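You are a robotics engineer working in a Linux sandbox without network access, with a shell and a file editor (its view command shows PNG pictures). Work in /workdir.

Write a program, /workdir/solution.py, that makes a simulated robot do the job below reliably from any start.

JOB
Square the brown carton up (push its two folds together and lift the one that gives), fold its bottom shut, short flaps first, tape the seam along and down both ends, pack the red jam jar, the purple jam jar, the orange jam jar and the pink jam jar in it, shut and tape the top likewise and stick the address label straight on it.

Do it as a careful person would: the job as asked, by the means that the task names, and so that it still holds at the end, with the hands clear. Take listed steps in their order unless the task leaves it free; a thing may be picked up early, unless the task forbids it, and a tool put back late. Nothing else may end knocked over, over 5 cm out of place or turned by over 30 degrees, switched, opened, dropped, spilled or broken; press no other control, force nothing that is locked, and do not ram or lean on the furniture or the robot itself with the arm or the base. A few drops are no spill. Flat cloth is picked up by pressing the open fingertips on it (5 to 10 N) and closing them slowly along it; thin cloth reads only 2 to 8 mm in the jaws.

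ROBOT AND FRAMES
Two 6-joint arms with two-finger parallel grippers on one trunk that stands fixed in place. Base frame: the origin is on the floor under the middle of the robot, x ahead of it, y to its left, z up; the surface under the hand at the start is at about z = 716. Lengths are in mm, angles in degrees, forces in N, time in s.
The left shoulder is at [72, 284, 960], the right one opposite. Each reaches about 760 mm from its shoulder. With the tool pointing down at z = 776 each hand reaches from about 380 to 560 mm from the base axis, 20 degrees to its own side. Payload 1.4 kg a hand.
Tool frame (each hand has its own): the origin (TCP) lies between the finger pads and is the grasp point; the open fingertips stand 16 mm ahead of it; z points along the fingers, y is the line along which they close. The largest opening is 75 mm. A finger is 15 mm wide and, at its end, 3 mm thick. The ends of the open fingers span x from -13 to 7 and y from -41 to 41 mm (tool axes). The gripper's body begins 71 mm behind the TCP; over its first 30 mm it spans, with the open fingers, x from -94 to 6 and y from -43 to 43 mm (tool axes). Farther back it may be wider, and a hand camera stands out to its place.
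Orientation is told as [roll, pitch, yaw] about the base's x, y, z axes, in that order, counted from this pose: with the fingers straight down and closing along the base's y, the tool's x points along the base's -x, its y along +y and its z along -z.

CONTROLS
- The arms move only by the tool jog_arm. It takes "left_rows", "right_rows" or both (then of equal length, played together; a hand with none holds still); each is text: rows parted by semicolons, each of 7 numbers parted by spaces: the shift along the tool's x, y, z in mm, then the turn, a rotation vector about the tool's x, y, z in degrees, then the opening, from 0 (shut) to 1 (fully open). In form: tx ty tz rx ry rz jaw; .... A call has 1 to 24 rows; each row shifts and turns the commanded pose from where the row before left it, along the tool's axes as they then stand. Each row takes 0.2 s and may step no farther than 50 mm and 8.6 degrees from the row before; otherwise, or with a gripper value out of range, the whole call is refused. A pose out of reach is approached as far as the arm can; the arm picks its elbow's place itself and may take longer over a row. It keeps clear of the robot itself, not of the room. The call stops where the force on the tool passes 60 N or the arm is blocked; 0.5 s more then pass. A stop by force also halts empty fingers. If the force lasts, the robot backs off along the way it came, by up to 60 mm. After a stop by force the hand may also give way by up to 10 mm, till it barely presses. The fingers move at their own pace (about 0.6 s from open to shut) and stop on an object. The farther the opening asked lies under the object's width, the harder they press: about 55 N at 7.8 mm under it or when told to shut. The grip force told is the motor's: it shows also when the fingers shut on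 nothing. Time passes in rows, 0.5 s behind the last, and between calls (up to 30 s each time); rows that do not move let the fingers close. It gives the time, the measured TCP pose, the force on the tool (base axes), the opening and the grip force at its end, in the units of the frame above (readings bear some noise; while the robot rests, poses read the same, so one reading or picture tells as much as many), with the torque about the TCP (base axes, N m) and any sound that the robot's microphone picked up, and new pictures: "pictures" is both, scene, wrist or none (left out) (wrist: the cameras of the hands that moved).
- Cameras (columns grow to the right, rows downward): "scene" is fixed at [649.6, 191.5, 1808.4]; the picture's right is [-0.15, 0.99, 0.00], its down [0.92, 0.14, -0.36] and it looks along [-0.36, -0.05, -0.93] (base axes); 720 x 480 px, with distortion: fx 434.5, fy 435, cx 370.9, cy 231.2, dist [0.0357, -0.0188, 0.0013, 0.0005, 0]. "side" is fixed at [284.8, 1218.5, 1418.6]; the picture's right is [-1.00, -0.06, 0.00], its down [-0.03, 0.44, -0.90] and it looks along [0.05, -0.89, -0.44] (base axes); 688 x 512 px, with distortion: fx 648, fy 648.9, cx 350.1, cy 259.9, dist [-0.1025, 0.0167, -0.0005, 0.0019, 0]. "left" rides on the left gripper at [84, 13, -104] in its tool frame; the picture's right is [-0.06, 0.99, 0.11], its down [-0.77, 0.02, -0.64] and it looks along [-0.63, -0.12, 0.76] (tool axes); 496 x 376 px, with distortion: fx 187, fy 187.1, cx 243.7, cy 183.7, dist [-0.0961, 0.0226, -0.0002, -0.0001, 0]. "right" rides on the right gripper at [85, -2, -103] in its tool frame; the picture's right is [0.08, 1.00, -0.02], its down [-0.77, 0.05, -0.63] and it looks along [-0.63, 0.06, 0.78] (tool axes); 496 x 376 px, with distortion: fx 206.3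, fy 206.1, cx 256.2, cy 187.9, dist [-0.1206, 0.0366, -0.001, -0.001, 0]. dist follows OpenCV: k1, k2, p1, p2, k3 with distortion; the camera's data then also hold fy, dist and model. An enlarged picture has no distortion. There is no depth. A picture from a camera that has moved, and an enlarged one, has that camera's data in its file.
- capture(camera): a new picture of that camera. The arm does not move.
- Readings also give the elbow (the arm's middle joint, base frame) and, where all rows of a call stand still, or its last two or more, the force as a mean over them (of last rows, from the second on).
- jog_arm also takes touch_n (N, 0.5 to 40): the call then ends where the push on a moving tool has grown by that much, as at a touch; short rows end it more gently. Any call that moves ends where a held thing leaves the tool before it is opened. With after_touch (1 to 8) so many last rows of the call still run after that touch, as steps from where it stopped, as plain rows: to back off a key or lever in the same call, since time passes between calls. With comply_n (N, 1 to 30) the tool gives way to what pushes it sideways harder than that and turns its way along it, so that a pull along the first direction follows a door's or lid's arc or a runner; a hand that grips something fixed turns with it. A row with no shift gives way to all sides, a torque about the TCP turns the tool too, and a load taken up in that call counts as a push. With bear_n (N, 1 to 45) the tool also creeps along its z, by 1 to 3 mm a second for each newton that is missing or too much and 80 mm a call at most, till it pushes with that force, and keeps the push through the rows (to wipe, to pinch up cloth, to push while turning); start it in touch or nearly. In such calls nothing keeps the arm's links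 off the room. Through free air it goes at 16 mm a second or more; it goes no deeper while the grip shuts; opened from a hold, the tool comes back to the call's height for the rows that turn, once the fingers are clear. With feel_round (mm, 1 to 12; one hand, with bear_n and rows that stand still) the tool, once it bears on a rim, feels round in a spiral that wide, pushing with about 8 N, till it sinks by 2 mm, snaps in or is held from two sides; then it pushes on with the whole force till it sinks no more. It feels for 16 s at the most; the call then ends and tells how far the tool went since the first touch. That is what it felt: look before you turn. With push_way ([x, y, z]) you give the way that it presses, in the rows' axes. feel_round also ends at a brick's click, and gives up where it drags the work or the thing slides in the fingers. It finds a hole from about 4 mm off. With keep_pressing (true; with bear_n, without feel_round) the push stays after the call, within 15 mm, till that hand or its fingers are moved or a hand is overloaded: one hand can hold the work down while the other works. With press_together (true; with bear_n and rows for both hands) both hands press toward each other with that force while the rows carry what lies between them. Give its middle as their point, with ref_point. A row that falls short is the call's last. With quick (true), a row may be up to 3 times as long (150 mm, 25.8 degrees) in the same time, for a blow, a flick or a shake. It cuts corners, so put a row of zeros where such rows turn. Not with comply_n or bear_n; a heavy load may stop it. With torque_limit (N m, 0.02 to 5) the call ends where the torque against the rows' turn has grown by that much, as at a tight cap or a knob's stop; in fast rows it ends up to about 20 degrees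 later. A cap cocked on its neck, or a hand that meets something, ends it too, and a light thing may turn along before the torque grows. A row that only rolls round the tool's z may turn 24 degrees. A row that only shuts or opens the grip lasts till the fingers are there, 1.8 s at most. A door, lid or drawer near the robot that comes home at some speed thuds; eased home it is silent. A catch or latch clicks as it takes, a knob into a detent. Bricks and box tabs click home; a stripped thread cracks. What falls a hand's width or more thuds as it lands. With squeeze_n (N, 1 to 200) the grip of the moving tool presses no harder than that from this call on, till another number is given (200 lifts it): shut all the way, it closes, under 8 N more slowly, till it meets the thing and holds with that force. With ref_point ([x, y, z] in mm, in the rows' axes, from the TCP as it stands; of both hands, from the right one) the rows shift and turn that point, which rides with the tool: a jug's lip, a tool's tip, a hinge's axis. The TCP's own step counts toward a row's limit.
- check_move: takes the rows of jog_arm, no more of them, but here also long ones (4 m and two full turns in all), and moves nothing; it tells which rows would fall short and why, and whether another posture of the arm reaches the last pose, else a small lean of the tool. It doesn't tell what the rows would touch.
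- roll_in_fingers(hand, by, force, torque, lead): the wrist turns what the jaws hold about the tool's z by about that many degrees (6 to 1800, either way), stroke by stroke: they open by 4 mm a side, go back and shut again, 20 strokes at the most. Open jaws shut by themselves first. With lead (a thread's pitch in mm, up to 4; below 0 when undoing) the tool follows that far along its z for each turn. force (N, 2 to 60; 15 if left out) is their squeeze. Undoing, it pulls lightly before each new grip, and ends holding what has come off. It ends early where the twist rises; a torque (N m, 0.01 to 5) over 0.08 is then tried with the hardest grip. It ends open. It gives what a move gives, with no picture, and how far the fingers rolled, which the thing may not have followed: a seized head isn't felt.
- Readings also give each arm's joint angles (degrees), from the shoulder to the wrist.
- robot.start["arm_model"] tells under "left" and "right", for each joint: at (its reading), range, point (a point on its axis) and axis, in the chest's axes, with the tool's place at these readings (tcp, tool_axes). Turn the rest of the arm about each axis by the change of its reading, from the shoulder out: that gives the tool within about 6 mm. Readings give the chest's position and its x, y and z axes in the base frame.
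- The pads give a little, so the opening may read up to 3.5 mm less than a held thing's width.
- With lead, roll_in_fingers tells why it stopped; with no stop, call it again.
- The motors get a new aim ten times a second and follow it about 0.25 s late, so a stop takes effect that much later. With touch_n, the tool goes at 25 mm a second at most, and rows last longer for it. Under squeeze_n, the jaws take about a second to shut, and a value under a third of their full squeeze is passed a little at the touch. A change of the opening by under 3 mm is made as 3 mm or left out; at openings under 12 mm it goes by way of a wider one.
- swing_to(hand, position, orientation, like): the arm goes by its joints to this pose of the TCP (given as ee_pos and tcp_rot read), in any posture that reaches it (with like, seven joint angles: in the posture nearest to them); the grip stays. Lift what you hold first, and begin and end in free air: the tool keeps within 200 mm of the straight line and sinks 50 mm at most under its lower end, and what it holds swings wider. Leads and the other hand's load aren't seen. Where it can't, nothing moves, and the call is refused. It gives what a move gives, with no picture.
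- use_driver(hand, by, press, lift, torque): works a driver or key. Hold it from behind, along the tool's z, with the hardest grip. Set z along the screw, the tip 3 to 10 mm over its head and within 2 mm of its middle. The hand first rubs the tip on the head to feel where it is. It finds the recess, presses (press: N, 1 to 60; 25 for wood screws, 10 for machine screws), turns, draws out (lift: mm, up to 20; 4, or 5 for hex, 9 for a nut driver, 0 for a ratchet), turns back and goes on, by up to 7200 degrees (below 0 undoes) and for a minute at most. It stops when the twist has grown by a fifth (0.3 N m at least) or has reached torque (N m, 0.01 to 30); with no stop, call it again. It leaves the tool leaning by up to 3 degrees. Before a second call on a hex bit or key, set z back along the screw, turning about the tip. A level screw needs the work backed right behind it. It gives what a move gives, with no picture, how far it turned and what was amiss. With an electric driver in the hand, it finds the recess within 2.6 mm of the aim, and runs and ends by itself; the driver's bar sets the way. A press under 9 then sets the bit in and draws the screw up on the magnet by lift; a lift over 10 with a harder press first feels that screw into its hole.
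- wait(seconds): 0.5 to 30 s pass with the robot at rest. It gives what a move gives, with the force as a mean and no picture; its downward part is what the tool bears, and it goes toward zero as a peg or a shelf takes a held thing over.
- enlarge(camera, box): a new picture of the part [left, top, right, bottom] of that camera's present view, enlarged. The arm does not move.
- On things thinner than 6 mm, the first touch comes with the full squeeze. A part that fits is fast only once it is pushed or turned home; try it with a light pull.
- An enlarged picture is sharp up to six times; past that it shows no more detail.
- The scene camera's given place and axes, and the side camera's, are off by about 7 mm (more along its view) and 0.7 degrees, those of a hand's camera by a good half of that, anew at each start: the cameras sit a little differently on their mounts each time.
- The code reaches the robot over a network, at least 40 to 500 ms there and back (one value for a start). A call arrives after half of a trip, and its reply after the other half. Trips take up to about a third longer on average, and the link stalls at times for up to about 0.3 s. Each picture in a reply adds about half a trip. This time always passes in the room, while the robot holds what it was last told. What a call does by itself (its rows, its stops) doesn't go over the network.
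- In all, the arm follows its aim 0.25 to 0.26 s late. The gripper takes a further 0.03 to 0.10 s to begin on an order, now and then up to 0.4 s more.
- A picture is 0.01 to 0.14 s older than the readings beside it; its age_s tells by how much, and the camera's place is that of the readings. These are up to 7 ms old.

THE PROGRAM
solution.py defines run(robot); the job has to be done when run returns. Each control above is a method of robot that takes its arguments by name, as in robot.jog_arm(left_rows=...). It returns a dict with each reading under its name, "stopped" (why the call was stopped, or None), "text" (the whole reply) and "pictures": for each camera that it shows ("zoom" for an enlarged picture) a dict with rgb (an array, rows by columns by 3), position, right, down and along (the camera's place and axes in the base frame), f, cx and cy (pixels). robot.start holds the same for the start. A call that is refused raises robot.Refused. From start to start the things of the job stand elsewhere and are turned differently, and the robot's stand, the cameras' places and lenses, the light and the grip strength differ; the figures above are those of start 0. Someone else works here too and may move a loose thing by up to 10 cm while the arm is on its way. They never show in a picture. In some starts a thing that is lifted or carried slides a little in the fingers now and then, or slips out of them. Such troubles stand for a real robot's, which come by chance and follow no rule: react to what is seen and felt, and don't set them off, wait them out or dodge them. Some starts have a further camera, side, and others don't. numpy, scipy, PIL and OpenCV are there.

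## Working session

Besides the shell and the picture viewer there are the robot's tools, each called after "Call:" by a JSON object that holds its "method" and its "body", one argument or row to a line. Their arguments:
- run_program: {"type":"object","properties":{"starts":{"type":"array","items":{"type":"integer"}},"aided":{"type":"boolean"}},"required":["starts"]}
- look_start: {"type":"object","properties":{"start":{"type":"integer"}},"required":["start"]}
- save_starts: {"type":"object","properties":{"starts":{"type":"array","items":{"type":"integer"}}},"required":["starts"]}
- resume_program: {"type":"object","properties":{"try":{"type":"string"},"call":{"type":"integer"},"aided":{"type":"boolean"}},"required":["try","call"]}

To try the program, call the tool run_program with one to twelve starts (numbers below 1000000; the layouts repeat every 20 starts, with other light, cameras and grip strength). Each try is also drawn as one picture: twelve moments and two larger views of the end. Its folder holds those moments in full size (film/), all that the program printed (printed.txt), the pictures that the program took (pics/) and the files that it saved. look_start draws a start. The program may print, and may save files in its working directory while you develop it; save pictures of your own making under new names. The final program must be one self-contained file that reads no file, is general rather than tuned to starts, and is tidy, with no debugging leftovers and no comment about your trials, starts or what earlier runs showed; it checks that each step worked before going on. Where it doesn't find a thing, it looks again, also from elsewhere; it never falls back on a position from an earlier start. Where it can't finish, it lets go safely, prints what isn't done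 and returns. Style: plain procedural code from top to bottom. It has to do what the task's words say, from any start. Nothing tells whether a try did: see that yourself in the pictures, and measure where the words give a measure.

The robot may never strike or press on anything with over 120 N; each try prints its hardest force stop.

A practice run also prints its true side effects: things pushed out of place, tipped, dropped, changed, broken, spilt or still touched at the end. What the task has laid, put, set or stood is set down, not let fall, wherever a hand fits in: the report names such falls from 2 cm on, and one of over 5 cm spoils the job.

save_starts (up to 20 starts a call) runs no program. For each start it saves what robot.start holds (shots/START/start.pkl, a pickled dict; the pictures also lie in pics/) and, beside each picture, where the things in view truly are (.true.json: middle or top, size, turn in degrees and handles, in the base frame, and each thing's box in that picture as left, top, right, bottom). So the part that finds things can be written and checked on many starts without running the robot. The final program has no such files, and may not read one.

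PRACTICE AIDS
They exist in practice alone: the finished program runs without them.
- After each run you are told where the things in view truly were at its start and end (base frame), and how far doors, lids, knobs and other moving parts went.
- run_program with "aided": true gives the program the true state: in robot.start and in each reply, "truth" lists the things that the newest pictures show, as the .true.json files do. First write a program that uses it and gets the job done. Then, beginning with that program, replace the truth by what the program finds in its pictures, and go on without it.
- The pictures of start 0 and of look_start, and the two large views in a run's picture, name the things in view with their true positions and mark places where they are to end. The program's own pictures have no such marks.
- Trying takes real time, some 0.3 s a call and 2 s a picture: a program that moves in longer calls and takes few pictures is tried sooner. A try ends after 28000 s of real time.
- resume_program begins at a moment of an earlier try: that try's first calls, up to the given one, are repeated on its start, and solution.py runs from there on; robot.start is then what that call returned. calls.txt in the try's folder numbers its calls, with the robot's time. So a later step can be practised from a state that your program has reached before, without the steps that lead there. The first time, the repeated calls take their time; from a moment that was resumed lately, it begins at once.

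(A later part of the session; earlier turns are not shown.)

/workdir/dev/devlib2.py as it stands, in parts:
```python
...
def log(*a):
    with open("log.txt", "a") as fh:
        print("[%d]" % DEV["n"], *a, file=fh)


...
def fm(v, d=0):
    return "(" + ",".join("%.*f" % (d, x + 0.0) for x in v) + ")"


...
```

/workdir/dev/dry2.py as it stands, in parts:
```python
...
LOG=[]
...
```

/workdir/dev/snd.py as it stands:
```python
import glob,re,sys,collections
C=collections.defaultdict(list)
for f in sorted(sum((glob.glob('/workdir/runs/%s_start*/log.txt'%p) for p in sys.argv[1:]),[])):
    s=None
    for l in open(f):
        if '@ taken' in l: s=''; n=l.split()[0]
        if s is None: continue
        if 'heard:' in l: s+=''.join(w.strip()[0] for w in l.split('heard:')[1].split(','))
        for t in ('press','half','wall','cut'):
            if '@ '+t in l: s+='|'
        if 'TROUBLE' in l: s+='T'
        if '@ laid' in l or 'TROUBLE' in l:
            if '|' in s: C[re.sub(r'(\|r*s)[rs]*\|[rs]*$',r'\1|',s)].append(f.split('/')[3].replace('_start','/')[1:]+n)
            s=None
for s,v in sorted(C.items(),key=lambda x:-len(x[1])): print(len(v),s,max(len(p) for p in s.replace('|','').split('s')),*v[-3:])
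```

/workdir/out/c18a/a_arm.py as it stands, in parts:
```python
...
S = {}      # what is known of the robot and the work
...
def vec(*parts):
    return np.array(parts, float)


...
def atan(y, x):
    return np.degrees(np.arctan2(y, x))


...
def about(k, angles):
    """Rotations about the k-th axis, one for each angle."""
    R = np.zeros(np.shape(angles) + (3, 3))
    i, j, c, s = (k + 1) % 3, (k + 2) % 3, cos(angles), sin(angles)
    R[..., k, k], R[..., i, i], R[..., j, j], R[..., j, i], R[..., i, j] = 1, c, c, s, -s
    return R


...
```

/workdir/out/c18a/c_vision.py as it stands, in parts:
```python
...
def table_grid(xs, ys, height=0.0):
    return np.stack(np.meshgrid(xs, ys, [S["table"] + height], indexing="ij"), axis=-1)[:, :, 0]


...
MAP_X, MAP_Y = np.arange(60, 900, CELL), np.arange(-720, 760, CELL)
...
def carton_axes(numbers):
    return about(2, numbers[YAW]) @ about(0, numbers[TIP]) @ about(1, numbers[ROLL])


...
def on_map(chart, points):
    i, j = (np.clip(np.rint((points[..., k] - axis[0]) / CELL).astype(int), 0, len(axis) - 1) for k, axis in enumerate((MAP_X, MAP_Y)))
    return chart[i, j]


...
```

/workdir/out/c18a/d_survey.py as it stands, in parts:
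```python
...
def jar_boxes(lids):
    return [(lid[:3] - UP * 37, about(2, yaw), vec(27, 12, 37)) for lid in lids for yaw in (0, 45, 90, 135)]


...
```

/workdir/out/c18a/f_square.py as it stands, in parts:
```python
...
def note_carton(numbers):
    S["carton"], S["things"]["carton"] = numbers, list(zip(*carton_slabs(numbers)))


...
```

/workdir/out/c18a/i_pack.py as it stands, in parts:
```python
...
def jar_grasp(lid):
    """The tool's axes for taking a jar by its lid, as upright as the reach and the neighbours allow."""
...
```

View /workdir/runs/099_start101/film.png

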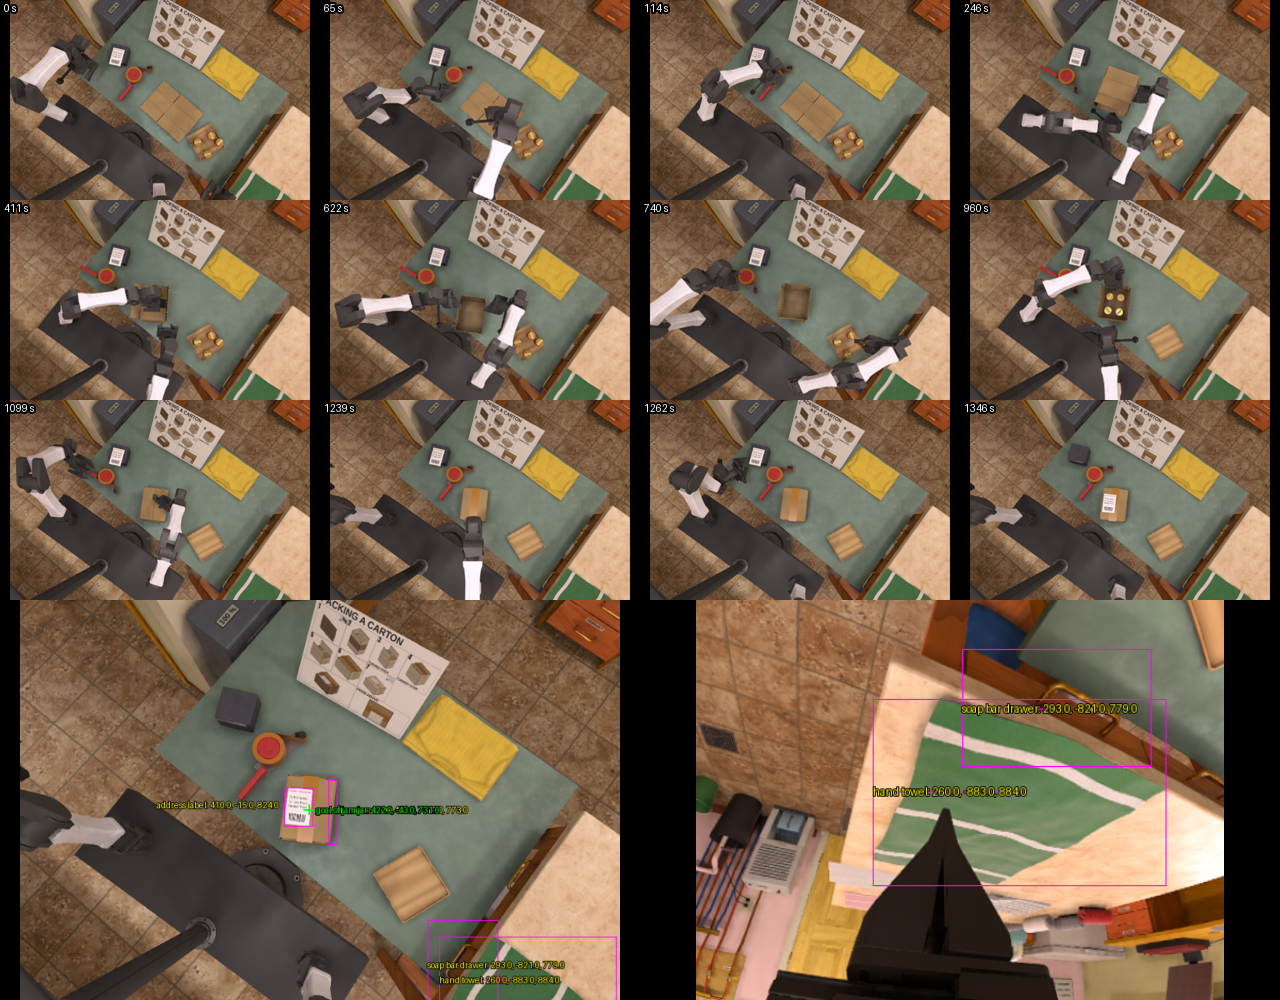

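```bash
cd /workdir && cat dev/vz.py; ls out pics v | head -80 | tr '\n' ' '; grep -nE "=====|@ (cut|laid)|see 3|label " runs/099_start101/log.txt | cut -c1-110 | sed -n '8,60p'
```

```text
# usage: vz.py cols width half run:call[,call...] ...   (crops of kept views round the carton -> out/a.png)
exec(open('/workdir/dev/off.py').read())
from PIL import ImageDraw
cols,w,half=map(int,sys.argv[1:4]); ims=[]
for a in sys.argv[4:]:
    r,cs=a.split(':')
    for c in cs.split(','):
        state(r,int(c))
        for f in glob.glob('/workdir/runs/%s/views/%03d_*'%(r.replace('/','_start'),int(c))):
            v=pickle.load(open(f,'rb')); i=Image.fromarray(cv2.imdecode(v['rgb'],1)); v['rgb']=np.array(i); develop(v)
            m=carton_frame()[0]+40*UP; u=project(v,np.array([m,m+half*Y,m+half*X])); u=u[0] if isinstance(u,tuple) else u; h=max(norm(u[1:,:2]-u[0,:2])); x,y=u[0][:2]
            i=i.crop((int(x-h),int(y-h),int(x+h),int(y+h))).resize((w,w),Image.LANCZOS)
            ImageDraw.Draw(i).text((3,3),r+' '+c,fill=(255,255,0)); ims.append(i)
rows=[ims[k:k+cols] for k in range(0,len(ims),cols)]
M=Image.new('RGB',(w*cols,w*len(rows)))
for j,r in enumerate(rows):
    for k,i in enumerate(r): M.paste(i,(k*w,j*w))
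M.save('/workdir/out/a.png')
v  out: a.png b.png c12 c13a c14a c15a c16a c17a c18a cal0.pkl cal1.pkl cal10.pkl cal11.pkl cal12.pkl cal13.pkl cal14.pkl cal15.pkl cal16.pkl cal17.pkl cal18.pkl cal19.pkl cal2.pkl cal3.pkl cal4.pkl cal5.pkl cal6.pkl cal7.pkl cal8.pkl cal9.pkl lay0.pkl lay1.pkl lay10.pkl lay11.pkl lay12.pkl lay13.pkl lay14.pkl lay15.pkl lay16.pkl lay17.pkl lay18.pkl lay19.pkl lay2.pkl lay3.pkl lay4.pkl lay5.pkl lay6.pkl lay7.pkl lay8.pkl lay9.pkl m0.png m1.png m2.png m3.png s.png sights.pkl  pics: 101:[131] see 3 (404,26,847) y17 t90 r0 sk89 (0,0,0,0)(-31,1,-1,-1) (0.91) sd0.5 
102:[135] see 3 (404,26,847) y17 t90 r0 sk87 (0,0,0,0)(-30,3,-1,-2) (0.52,0.53) sd0.8 
103:[139] see 3 (404,26,847) y17 t90 r0 sk89 (0,0,0,0)(-31,1,-1,-0) (0.92) sd0.5 
108:[150] see 3 (391,26,847) y28 t90 r0 sk90 (0,0,0,0)(-30,1,-1,0) (0.91) sd0.5 
109:[154] see 3 (391,27,847) y27 t90 r0 sk90 (0,0,0,0)(-30,-3,-1,0) (0.77,0.77) sd0.6 
173:[239] @ cut roller (111,5,3) F (-4,-0,0) R (-10,-48,49) g21.8 ['rip', 'snap']
175:[248] @ laid g59.8 ['rip', 'snap']
177:[254] see 3 (376,21,847) y34 t90 r0 sk91 (0,0,0,0)(90,90,89,90) (0.96,0.89) sd0.6 
178:[254] ===== 5 turn the carton over 1066
179:[258] see 3 (375,20,847) y35 t90 r0 sk90 (0,0,0,0)(87,90,85,90) (0.74,0.76) sd0.9 
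183:[268] see 3 (400,6,774) y24 t90 r0 sk90 (90,90,90,90)(-8,-0,-9,1) (0.72,0.93) sd0.6 
185:[272] ===== 6 set the carton straight 1137
186:[276] see 3 (400,6,774) y24 t90 r0 sk90 (90,90,90,90)(-8,-0,-9,1) (0.90) sd0.6 
187:[280] see 3 (400,5,774) y24 t90 r0 sk90 (90,90,90,90)(-7,-1,-9,-0) (0.46,0.45) sd2.1 
189:[285] see 3 (400,6,773) y24 t90 r0 sk90 (90,90,90,90)(-8,-0,-9,1) (0.93) sd0.6 
193:[296] see 3 (391,27,774) y28 t90 r0 sk90 (90,90,90,90)(-7,1,-9,-0) (0.94) sd0.6 
194:[296] ===== 7 pack the red jam jar 1196
219:[326] ===== 8 pack the purple jam jar 1299
243:[358] ===== 9 pack the orange jam jar 1398
262:[390] ===== 10 pack the pink jam jar 1488
279:[415] ===== 11 shut and tape the top 1557
280:[419] see 3 (390,25,773) y28 t90 r0 sk90 (90,90,90,90)(-7,-0,-9,-2) (0.91) sd0.6 
282:[424] see 3 (390,24,773) y28 t90 r0 sk90 (90,90,90,90)(-8,-4,-8,-2) (0.82) sd0.7 
339:[504] @ cut roller (111,5,2) F (-5,-0,0) R (-0,-50,53) g21.8 ['rip', 'snap', 'rip', 'snap']
341:[512] @ laid g59.8 ['rip', 'snap', 'rip', 'snap']
343:[518] see 3 (384,24,773) y28 t90 r0 sk90 (90,90,90,90)(90,90,89,90) (0.96,0.84) sd0.6 
344:[518] ===== 12 put the tape gun back 2093
347:[532] @ laid g59.8 ['rip', 'snap', 'rip', 'snap']
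351:[537] ===== 13 lay the label on 2147
352:[541] see 3 (384,23,773) y28 t90 r0 sk90 (90,90,90,90)(90,90,89,90) (0.92) sd0.6 
353:[545] label (540.0,336.3,21.3) 0.93 1.00
354:[545] label grasp (-40,-1) take 26: 20 lay (1,34) 18
355:[548] label (540.0,336.3,21.3) 0.90 1.00
364:[561] @ laid L(366,-25,118) F(-1,-0,0) g0 R(118,-630,315) F(-0,-0,-0) g0
367:[568] ===== 14 press the label down 2279
370:[578] label (406.9,-17.3,28.7) 0.92 1.00
371:[578] ===== ALL DONE 2318
```

```bash
cd /workdir && cat > dev/ver <<'E'
#!/bin/bash
# usage: ver RUN starts... : bottom taped (scene, right), top taped (scene, right), end (scene)
r=$1; shift; a=()
for s in "$@"; do
 f=runs/${r}_start$s/log.txt
 n1=$(grep "===== 5 " $f | sed 's/\].*//;s/\[//'); n2=$(grep "===== 12 " $f | sed 's/\].*//;s/\[//'); n3=$(grep " see " $f | tail -1 | sed 's/\].*//;s/\[//')
 a+=("$r/$s:$((n1-2)),$n1,$((n2-2)),$n2,$n3")
done
python3 dev/vz.py 10 196 140 "${a[@]}"
E
chmod +x dev/ver; dev/ver 099 67 90 101 102 103 104 105 106 107 108 109 111
```

```text
(no output)
```

View /workdir/out/a.png

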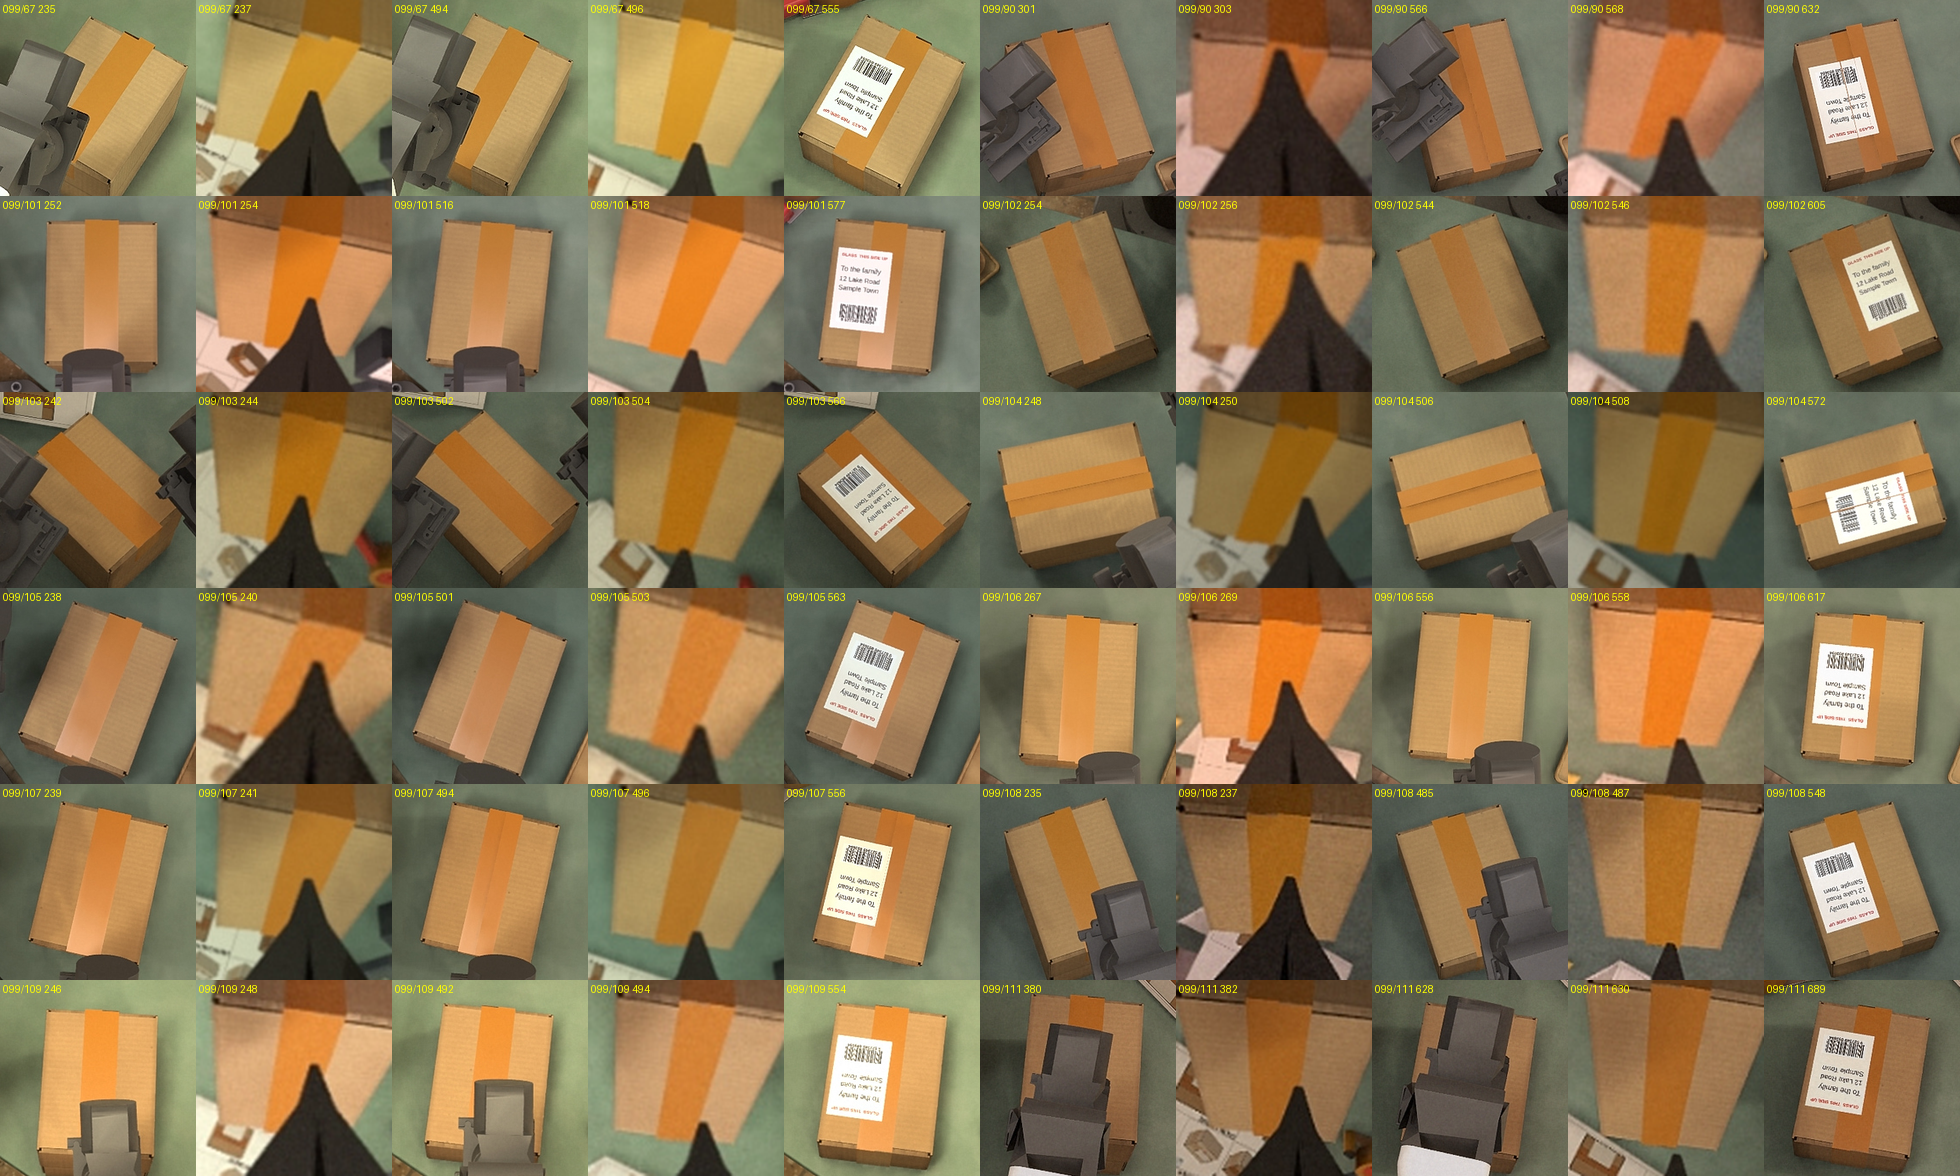

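```bash
cd /workdir && python3 dev/vz.py 3 600 125 099/104:506,572 099/90:632; grep -E "@ (cut|laid|half|wall|press)|heard" runs/099_start104/log.txt | sed -n '14,40p' | cut -c1-140; python3 dev/snd.py 099 | cut -c1-150 | head -40
```

```text
[236] @ cut roller (114,3,3) F (-5,0,-0) R (8,-49,53) g21.8 ['rip', 'snap']
[243] @ laid g59.8 ['rip', 'snap']
[483]    >> heard: rip
[483] @ press roller (-116,3,6) F (4,-1,-1) R (19,12,51) g21.8 ['rip', 'snap', 'rip']
[484]    >> heard: rip, rip
[485]    >> heard: rip, rip
[485] @ half roller (-48,0,62) F (1,-0,-6) R (19,12,50) g21.8 ['rip', 'rip']
[488]    >> heard: rip, rip, rip, rip
[489]    >> heard: rip, rip
[490]    >> heard: rip
[491] @ wall roller (115,0,39) F (-4,-0,-1) R (6,-49,52) g21.8 ['rip']
[492]    >> heard: rip
[493]    >> heard: rip
[494]    >> heard: snap, rip, snap, rip, snap
[494] @ cut roller (116,3,4) F (-5,-0,-0) R (6,-49,52) g21.8 ['rip', 'snap', 'rip', 'snap']
[502] @ laid g59.8 ['rip', 'snap', 'rip', 'snap']
[527] @ laid g59.8 ['rip', 'snap', 'rip', 'snap']
[556] @ laid L(416,30,116) F(-0,1,-0) g0 R(110,-624,309) F(-0,0,0) g0
6 r|rrr|rrrrrrr|rrs| 13 99/108[205] 99/111[598] 99/67[464]
4 r|rrrr|rrrrrrr|rrs| 14 99/104[479] 99/109[212] 99/90[536]
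3 r|rrr|rrrrrrrr|rrs| 14 99/101[220] 99/105[472] 99/109[462]
3 r|rrr|rrrrrr|rrs| 12 99/101[489] 99/102[224] 99/111[345]
2 r|srrrrr|rrrrrr|rrs| 13 99/102[509] 99/108[453]
2 r|rrrr|rrrrrrrr|rs| 14 99/107[467] 99/67[208]
1 r|rrrr|rrrrrrrr|rrs| 15 99/105[208]
1 |rs| 1 99/106[208]
1 r|srrrr|rrrrrrrr|rrs| 14 99/106[522]
1 r|rrr|rrrrrrr|rs| 12 99/107[211]
1 r|rrrr|rrsr|rrs| 7 99/111[236]
1 r|rrrr|rrrrrr|rrs| 13 99/90[271]
```

View /workdir/out/a.png

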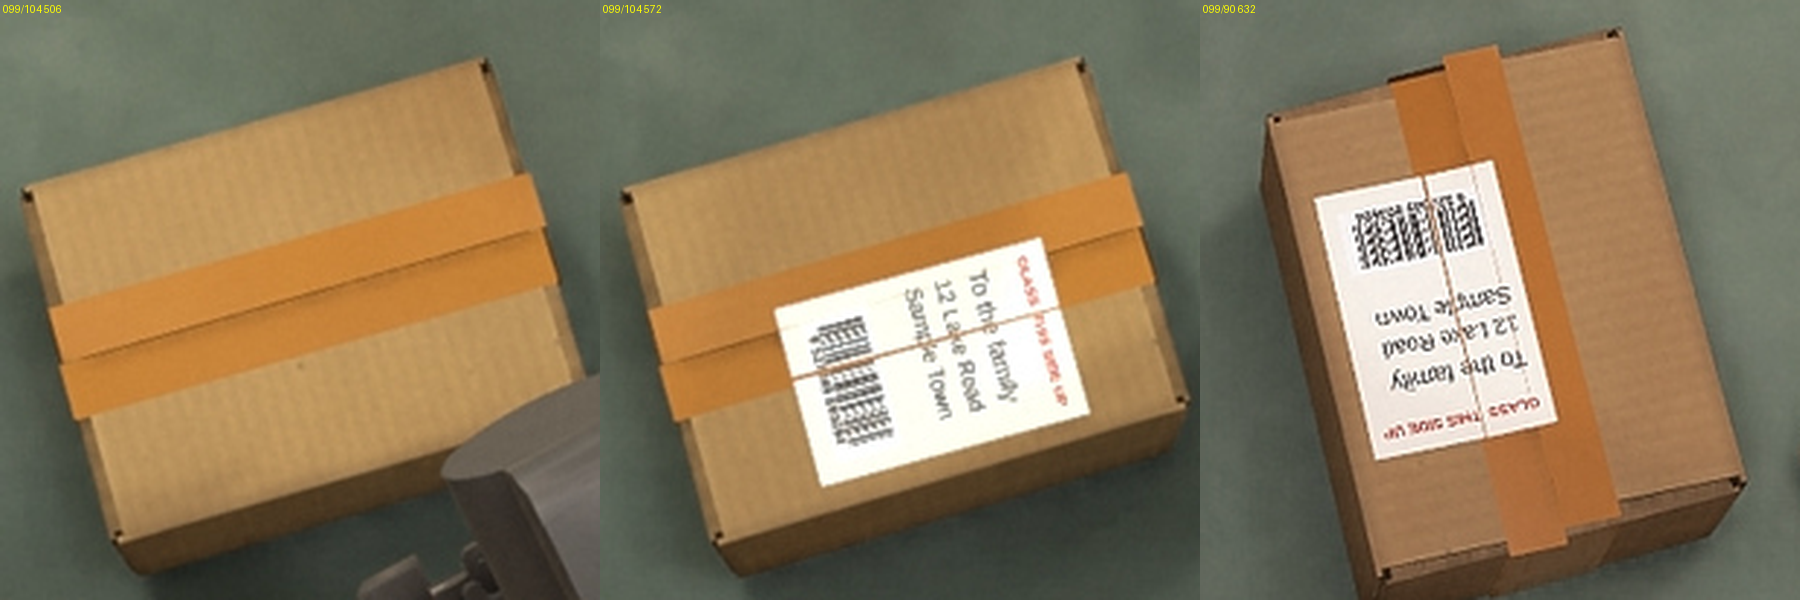

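```bash
cd /workdir && ls runs | head -8; ls runs/001*/pics runs/002*/pics 2>/dev/null | grep zoom.png | head; ls v | head -50 | tr '\n' ' '; df -h /workdir | tail -1
```

```text
002_start2
003_start2
004_start17
005_start17
006_start17
007_start17
008_start17
009_start11
001_zoom.png
002_zoom.png
003_zoom.png
004_zoom.png
005_zoom.png
006_zoom.png
007_zoom.png
008_zoom.png
v /dev/vda        252G   28G   54G  34% /
```

```bash
cd /workdir && python3 -c "
from PIL import Image
import glob
fs=sorted(glob.glob('runs/002_start2/pics/*zoom.png'))[:4]
ims=[Image.open(f).convert('RGB') for f in fs]; print([i.size for i in ims])
ims[0].save('out/a.png')"
```

```text
[(720, 482), (720, 482), (720, 482), (720, 482)]
```

View /workdir/out/a.png

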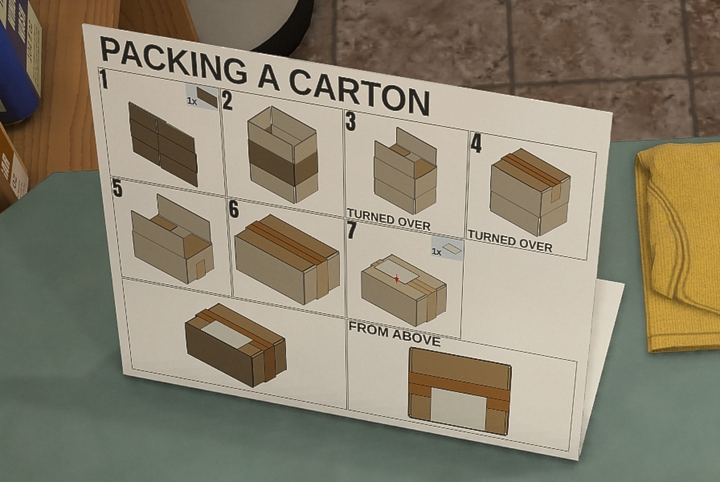

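```bash
cd /workdir && for f in runs/08[3-9]_*/log.txt runs/09[0-38-9]_*/log.txt; do if grep -q "===== 0" $f; then echo $f; fi; done > /tmp/whole.txt; wc -l /tmp/whole.txt; for f in $(cat /tmp/whole.txt); do grep "TROUBLE.*held thing left" $f | sed -E "s|^|$(echo $f | cut -d/ -f2) $(grep -c 'ALL DONE' $f) |; s/the held thing left the tool; the commanded pose is now the measured one//; s/:[0-9]+//g; s/ (work|move|play)//g" | cut -c1-150; done
```

```text
84 /tmp/whole.txt
089_start42 1 [469] TROUBLE stopped in row 6 (right hand):  <lambda> pack_jar take_jar
090_start60 0 [388] TROUBLE stopped in row 22 (left hand):  shut_and_tape tape_seam lay_gun reach swing follow
091_start52 0 [334] TROUBLE stopped in row 9 (right hand):  <lambda> pack_jar take_jar
091_start60 0 [338] TROUBLE stopped in row 16 (left hand):  shut_and_tape tape_seam reach swing follow
092_start63 0 [414] TROUBLE stopped in row 5 (right hand):  <lambda> pack_jar take_jar
092_start74 0 [425] TROUBLE stopped in row 9 (right hand):  <lambda> pack_jar take_jar
093_start62 1 [332] TROUBLE stopped in row 7 (right hand):  <lambda> pack_jar take_jar
093_start62 1 [423] TROUBLE stopped in row 9 (right hand):  <lambda> pack_jar take_jar
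093_start62 1 [718] TROUBLE stopped in row 6 (left hand):  return_gun lay_gun reach swing follow
093_start69 1 [475] TROUBLE stopped in row 8 (right hand):  <lambda> pack_jar take_jar
099_start102 1 [342] TROUBLE stopped in row 7 (right hand):  <lambda> pack_jar take_jar
099_start106 1 [326] TROUBLE stopped in row 7 (right hand):  <lambda> pack_jar take_jar
```

```bash
cd /workdir && cat dev/dry2.py dev/dr dev/off.py
```

```text
exec(open('/workdir/dev/off.py').read())
def setup(s):
    R=Fake(s); S.clear(); S.update(pickle.load(open(f'/workdir/out/lay{s}.pkl','rb'))); S['load']={h:EMPTY for h in HANDS}; S['reading']=R.r; S['unsure']=dict.fromkeys(HANDS,0); S['taken']={}
    S['sent']={h:motor_angles(h) for h in HANDS}; [take_aim(h,0) for h in HANDS]; note_carton(S['carton']); DEV['n']=0
    return Counting(R)
see_carton=lambda robot,*a,**k: note_carton(S['carton'])
peek=lambda *a:None
after_call=lambda r:None
exec(open('/workdir/dev/d2.py').read())
see_gun=lambda robot: lying(S['gun'],GUN_HEIGHT)
peek_gun=peek_label=peek_jars=peek
see_label=lambda robot: lying(S["label"],75)
_op=opening
opening=lambda h: max(_op(h),20)
LOG=[]
def home_in(robot,frame,holds,touch=0,step=8.0,**o): work(robot,frame,holds,step=step,**o); return frame
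log=lambda *a: LOG.append('[%d]'%DEV['n']+' '.join(map(str,a)).strip())
def show(place,holds,height=0):
    W=waypoints(lying(vec(*place),height),holds); Q={h:state_of(h,w[0]) for h,w in W.items()}; B={h:balls(h,q[:6],q[6]) for h,q in Q.items()}
    o=[]
    for h in B: 
        g=box_gap(B[h][:,None],*beam(h)); o+=[h[0],fm(Q[h][:6]),'beam %.0f:%d'%(g.min(),g.argmin())]
    if len(B)==2:
        g=norm(B['left'][:,None,:3]-B['right'][None,:,:3])-B['left'][:,None,3]-B['right'][None,:,3]; o+=['arms %.0f'%g.min(),np.array(np.unravel_index(g.argmin(),g.shape))]
    print(place,*o)
if __name__=='__main__':
  for s in eval(sys.argv[2]) if len(sys.argv)>2 else range(20):
    robot=setup(s); LOG.clear(); t=time.time()
    try: exec(sys.argv[1])
    except Exception as e:
        import traceback; LOG.append('TROUBLE %s %s'%(e,[(f.name,f.lineno) for f in traceback.extract_tb(e.__traceback__)[2:-1]]))
    print(s,'%.0fs'%(time.time()-t),*LOG)
#!/bin/bash
cd /workdir
(python3 dev/dry2.py "$(cat $1)" "range(0,10)" > /tmp/o1 2>&1 &  python3 dev/dry2.py "$(cat $1)" "range(10,20)" > /tmp/o2 2>&1; wait); cat /tmp/o1 /tmp/o2 | cut -c1-${2:-400}
import glob,sys,os
for _f in sorted(glob.glob('/workdir/src/[a-y]_*.py'))+['/workdir/dev/devlib2.py']: exec(compile(open(_f).read(),_f,'exec'))
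os.makedirs('/tmp/w',exist_ok=True); os.chdir('/tmp/w'); os.system('rm -rf /tmp/w/my /tmp/w/log.txt /tmp/w/moves.pkl')
def read_pose(h): return vec(*S['reading'][h+'_ee_pos']),Rotation.from_euler('xyz',S['reading'][h+'_tcp_rot'],degrees=True).as_matrix()@DOWN_POSE
def loads(f):
    with open(f,'rb') as fh:
        while True:
            try: yield pickle.load(fh)
            except EOFError: return
class Fake:
    Refused=Exception
    def __init__(s,n):
        s.start=pickle.load(open('/workdir/shots/%d/start.pkl'%n,'rb')); s.r=dict(s.start); S['reading']=s.r; s.p={h:read_pose(h) for h in HANDS}
    def capture(s,camera):
        pic=dict(s.start['pictures'][camera])
        if camera in HANDS:
            k=S['reading']; S['reading']=s.start; p0,R0=read_pose(camera); S['reading']=k; p,R=s.p[camera]; D=R@R0.T
            pic['position']=p+D@(pic['position']-p0)
            for k in ('right','down','along'): pic[k]=D@pic[k]
        return dict(s.r,pictures={camera:pic})
    def enlarge(s,camera,box): return dict(s.r,pictures={'zoom':s.start['pictures'][camera]})
    def swing_to(s,**k): return dict(s.r)
    def wait(s,seconds): s.r['clock']+=seconds; return dict(s.r)
    def jog_arm(s,**k):
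        for h in HANDS:
            if h+'_rows' not in k: continue
            rows=np.array([r.split() for r in k[h+'_rows'].split(';')],float); assert len(rows)<=24 and norm(rows[:,:3]).max()<=50 and norm(rows[:,3:6]).max()<=8.6,rows
            p,R=s.p[h]
            for r in rows: p,R=p+R@r[:3],R@from_rotvec(r[3:6])
            s.p[h]=p,R; s.r[h+'_ee_pos']=list(p); s.r[h+'_tcp_rot']=list(Rotation.from_matrix(R@DOWN_POSE).as_euler('xyz',degrees=True)); s.r[h+'_finger_gap']=75*r[6]
        s.r['clock']+=len(rows)*.2+.8; s.r['text']='clock'
        return dict(s.r)
def state(r,n=10**6):
    r=r.replace('/','_start'); k=max(k for k in (int(f[:-4]) for f in os.listdir(f'/workdir/runs/{r}/state')) if k<=n)
    S.clear(); S.update(pickle.load(open(f'/workdir/runs/{r}/state/{k}.pkl','rb'))); return k
def pair(a,b):
    g=norm(a[:,None,:3]-b[None,:,:3])-a[:,None,3]-b[None,:,3]; return '%.0f%s'%(g.min(),fm(np.unravel_index(g.argmin(),g.shape)))
def onto(a,slabs):
    g=np.array([box_gap(a[:,None],*s) for s in zip(*slabs)]); return ' '.join('s%d:%.0f(b%d)'%(k,x.min(),x.argmin()) for k,x in enumerate(g) if x.min()<15)
```

```bash
cd /workdir && cat > /tmp/ly.py <<'E'
exec(open('/workdir/dev/off.py').read())
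for s in range(20):
    S.clear(); S.update(pickle.load(open(f'/workdir/out/lay{s}.pkl','rb')))
    b=S['things']['bench'][0]; A=b[1]; ty=atan(A[1,0],A[0,0])
    top=table_grid(MAP_X,MAP_Y)[S['on table']>0]; near=top[np.abs(top[:,1])<60][:,0].min()
    c=S['carton']; m=c[:3]+75*carton_axes(c)[:,0]
    p=S['things']['placard'][0]
    print('%2d ty%3.0f near%4.0f bench%5.0f'%(s,ty,near,(b[0]@A)[1]+300),'carton',fm([*m[:2],c[3]+90]),'gun',fm(S['gun']),'label',fm(S['label']),'tray',fm(S['tray']),'plac',fm([*p[0][:2],atan(p[1][1,0],p[1][0,0])]),'z%.0f'%S['table'])
print(S.keys(), S['things'].keys())
E
python3 /tmp/ly.py
```

```text
 0 ty  1 near 120 bench -627 carton (329,-19,-31) gun (326,261,-4) label (303,418,3) tray (256,-416,-6,196) plac (738,178,-9) z717
 1 ty -4 near 256 bench -660 carton (461,-155,-7) gun (476,178,-3) label (539,337,21) tray (420,-452,-24,188) plac (891,48,3) z723
 2 ty -4 near 280 bench -525 carton (465,45,-25) gun (529,320,-0) label (544,506,-25) tray (424,-308,-33,196) plac (897,222,-20) z718
 3 ty -2 near 120 bench -630 carton (309,-55,-24) gun (347,213,-2) label (367,366,-13) tray (276,-408,-15,196) plac (735,127,-16) z728
 4 ty -3 near 140 bench -592 carton (323,-29,0) gun (373,246,3) label (431,411,-6) tray (276,-384,-6,180) plac (775,180,-9) z728
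 5 ty  1 near 248 bench -490 carton (448,101,-8) gun (459,368,1) label (461,517,1) tray (528,-212,27,188) plac (821,302,1) z722
 6 ty  0 near 256 bench -531 carton (419,-15,13) gun (466,324,4) label (501,516,-15) tray (488,-296,9,188) plac (847,273,4) z724
 7 ty -7 near 204 bench -636 carton (393,-122,-25) gun (455,195,-5) label (479,345,-14) tray (372,-460,-3,188) plac (838,99,5) z724
 8 ty  2 near 236 bench -573 carton (487,-18,-2) gun (458,306,-5) label (415,452,14) tray (472,-368,-21,188) plac (809,270,-3) z726
 9 ty  2 near 268 bench -609 carton (444,9,9) gun (477,274,6) label (484,435,19) tray (552,-300,-12,204) plac (878,258,-6) z709
10 ty  4 near 224 bench -498 carton (362,113,2) gun (390,392,2) label (368,557,39) tray (408,-192,42,180) plac (813,374,-12) z721
11 ty -2 near 136 bench -650 carton (344,-67,-3) gun (368,205,-20) label (374,346,-3) tray (352,-480,30,188) plac (717,96,-2) z729
12 ty -3 near 256 bench -665 carton (443,-162,4) gun (474,164,-3) label (443,337,-8) tray (396,-480,-3,188) plac (856,80,-6) z712
13 ty -3 near 164 bench -556 carton (325,17,-9) gun (351,285,0) label (363,433,7) tray (404,-308,24,204) plac (723,239,-16) z713
14 ty  1 near 284 bench -668 carton (469,-74,14) gun (477,208,15) label (542,397,-30) tray (444,-424,18,204) plac (857,116,-2) z714
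15 ty -2 near 288 bench -565 carton (532,-11,21) gun (488,294,-2) label (539,456,-5) tray (552,-348,-12,188) plac (878,213,-14) z712
16 ty  0 near 276 bench -650 carton (416,-74,-7) gun (469,214,5) label (551,402,-19) tray (484,-424,-42,180) plac (897,180,2) z711
17 ty  2 near 208 bench -689 carton (415,-109,2) gun (424,188,2) label (364,360,-24) tray (480,-440,9,204) plac (820,135,9) z725
18 ty  0 near 236 bench -576 carton (400,29,-21) gun (421,279,2) label (492,430,31) tray (440,-300,24,196) plac (813,194,1) z714
19 ty  4 near 288 bench -530 carton (448,80,5) gun (483,379,-6) label (444,558,-1) tray (456,-240,27,196) plac (909,324,12) z724
dict_keys(['reading', 'heard', 'things', 'table', 'aim', 'base', 'offsets', 'mount', 'load', 'sent', 'tint', 'carton', 'run', 'scene', 'on table', 'gun', 'label', 'tray', 'lids']) dict_keys(['gun', 'feeder', 'tray', 'jars', 'placard', 'cloth', 'bench'])
```

```bash
cd /workdir && cat > dev/synth.txt <<'E'
def restand(seed):
    g=np.random.default_rng(seed*100+s)
    b=S['things']['bench'][0]; A=b[1]; ty=atan(A[1,0],A[0,0]); top=table_grid(MAP_X,MAP_Y)[S['on table']>0]
    near,bench=(top@A)[np.abs(top[:,1])<60][:,0].min(),(b[0]@A)[1]+300
    new=g.uniform((120,-690,-5),(290,-490,4)); B=about(2,new[2]); T=B@A.T; t=B@vec(new[0]-near,new[1]-bench,0); d=new[2]-ty
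    for k,v in S['things'].items(): S['things'][k]=[(T@m+t,T@C,h) for m,C,h in v]
    for k in ('gun','label','tray'): S[k][:2]=(T@vec(*S[k][:2],0)+t)[:2]; S[k][2]+=d
    S['carton'][:3]=T@S['carton'][:3]+t; S['carton'][3]+=d; note_carton(S['carton'])
    for l in S['lids']: l[:3]=T@l[:3]+t
    S['on table']=on_map(S['on table'],(table_grid(MAP_X,MAP_Y)-t)@T)
    LOG.append('seed %d stand%s c%s g%s l%s t%s'%(seed,fm(new),fm(S['carton'][[0,1,3]]),fm(S['gun']),fm(S['label']),fm(S['tray'][:2])))
    was=S['things']['jars']; c=S['things'].pop('carton')
    for l in S['lids']:
        S['things']['jars']=jar_boxes([o for o in S['lids'] if o is not l]); jar_grasp(l); LOG[-1]='j'+LOG[-1].split()[-1]
    S['things'].update(jars=was,carton=c)
E
cat > dev/sy <<'E'
#!/bin/bash
# usage: sy seed "layouts"
cd /workdir
OMP_NUM_THREADS=1 OPENBLAS_NUM_THREADS=1 python3 -u dev/dry2.py "$(cat dev/synth.txt; echo "restand($1)"; cat dev/whole.txt)" "$2"
E
chmod +x dev/sy; dev/sy 1 "[3]" | cut -c1-900; (for k in 1 2 3; do nice -n 19 dev/sy $k "range(20)"; done > /tmp/synth.txt 2>&1 &) ; (sleep 600; top -b -n 1 | head -25 > /tmp/top.txt) > /dev/null 2>&1 &
./mk
```

```text
3 22s seed 1 stand(173,-645,-3) c(393,-10,-115) g(404,189,-3) l(427,341,-15) t(322,-431) j22 j22 j22 j22 |loo spot (420,-50,32) 30 park (264,340,88) 30 |rea g19 |squ [10]flat goal (470,-30,-75) 27 [10]y 25.0 18.0 [26, 48, 56] |sta pinch left 52 0 25 |shu [84]seam 0 0 |tur |shu [168]seam 0 0 |ret g63 [214]gun back (0,0,0) |lay |pre
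```

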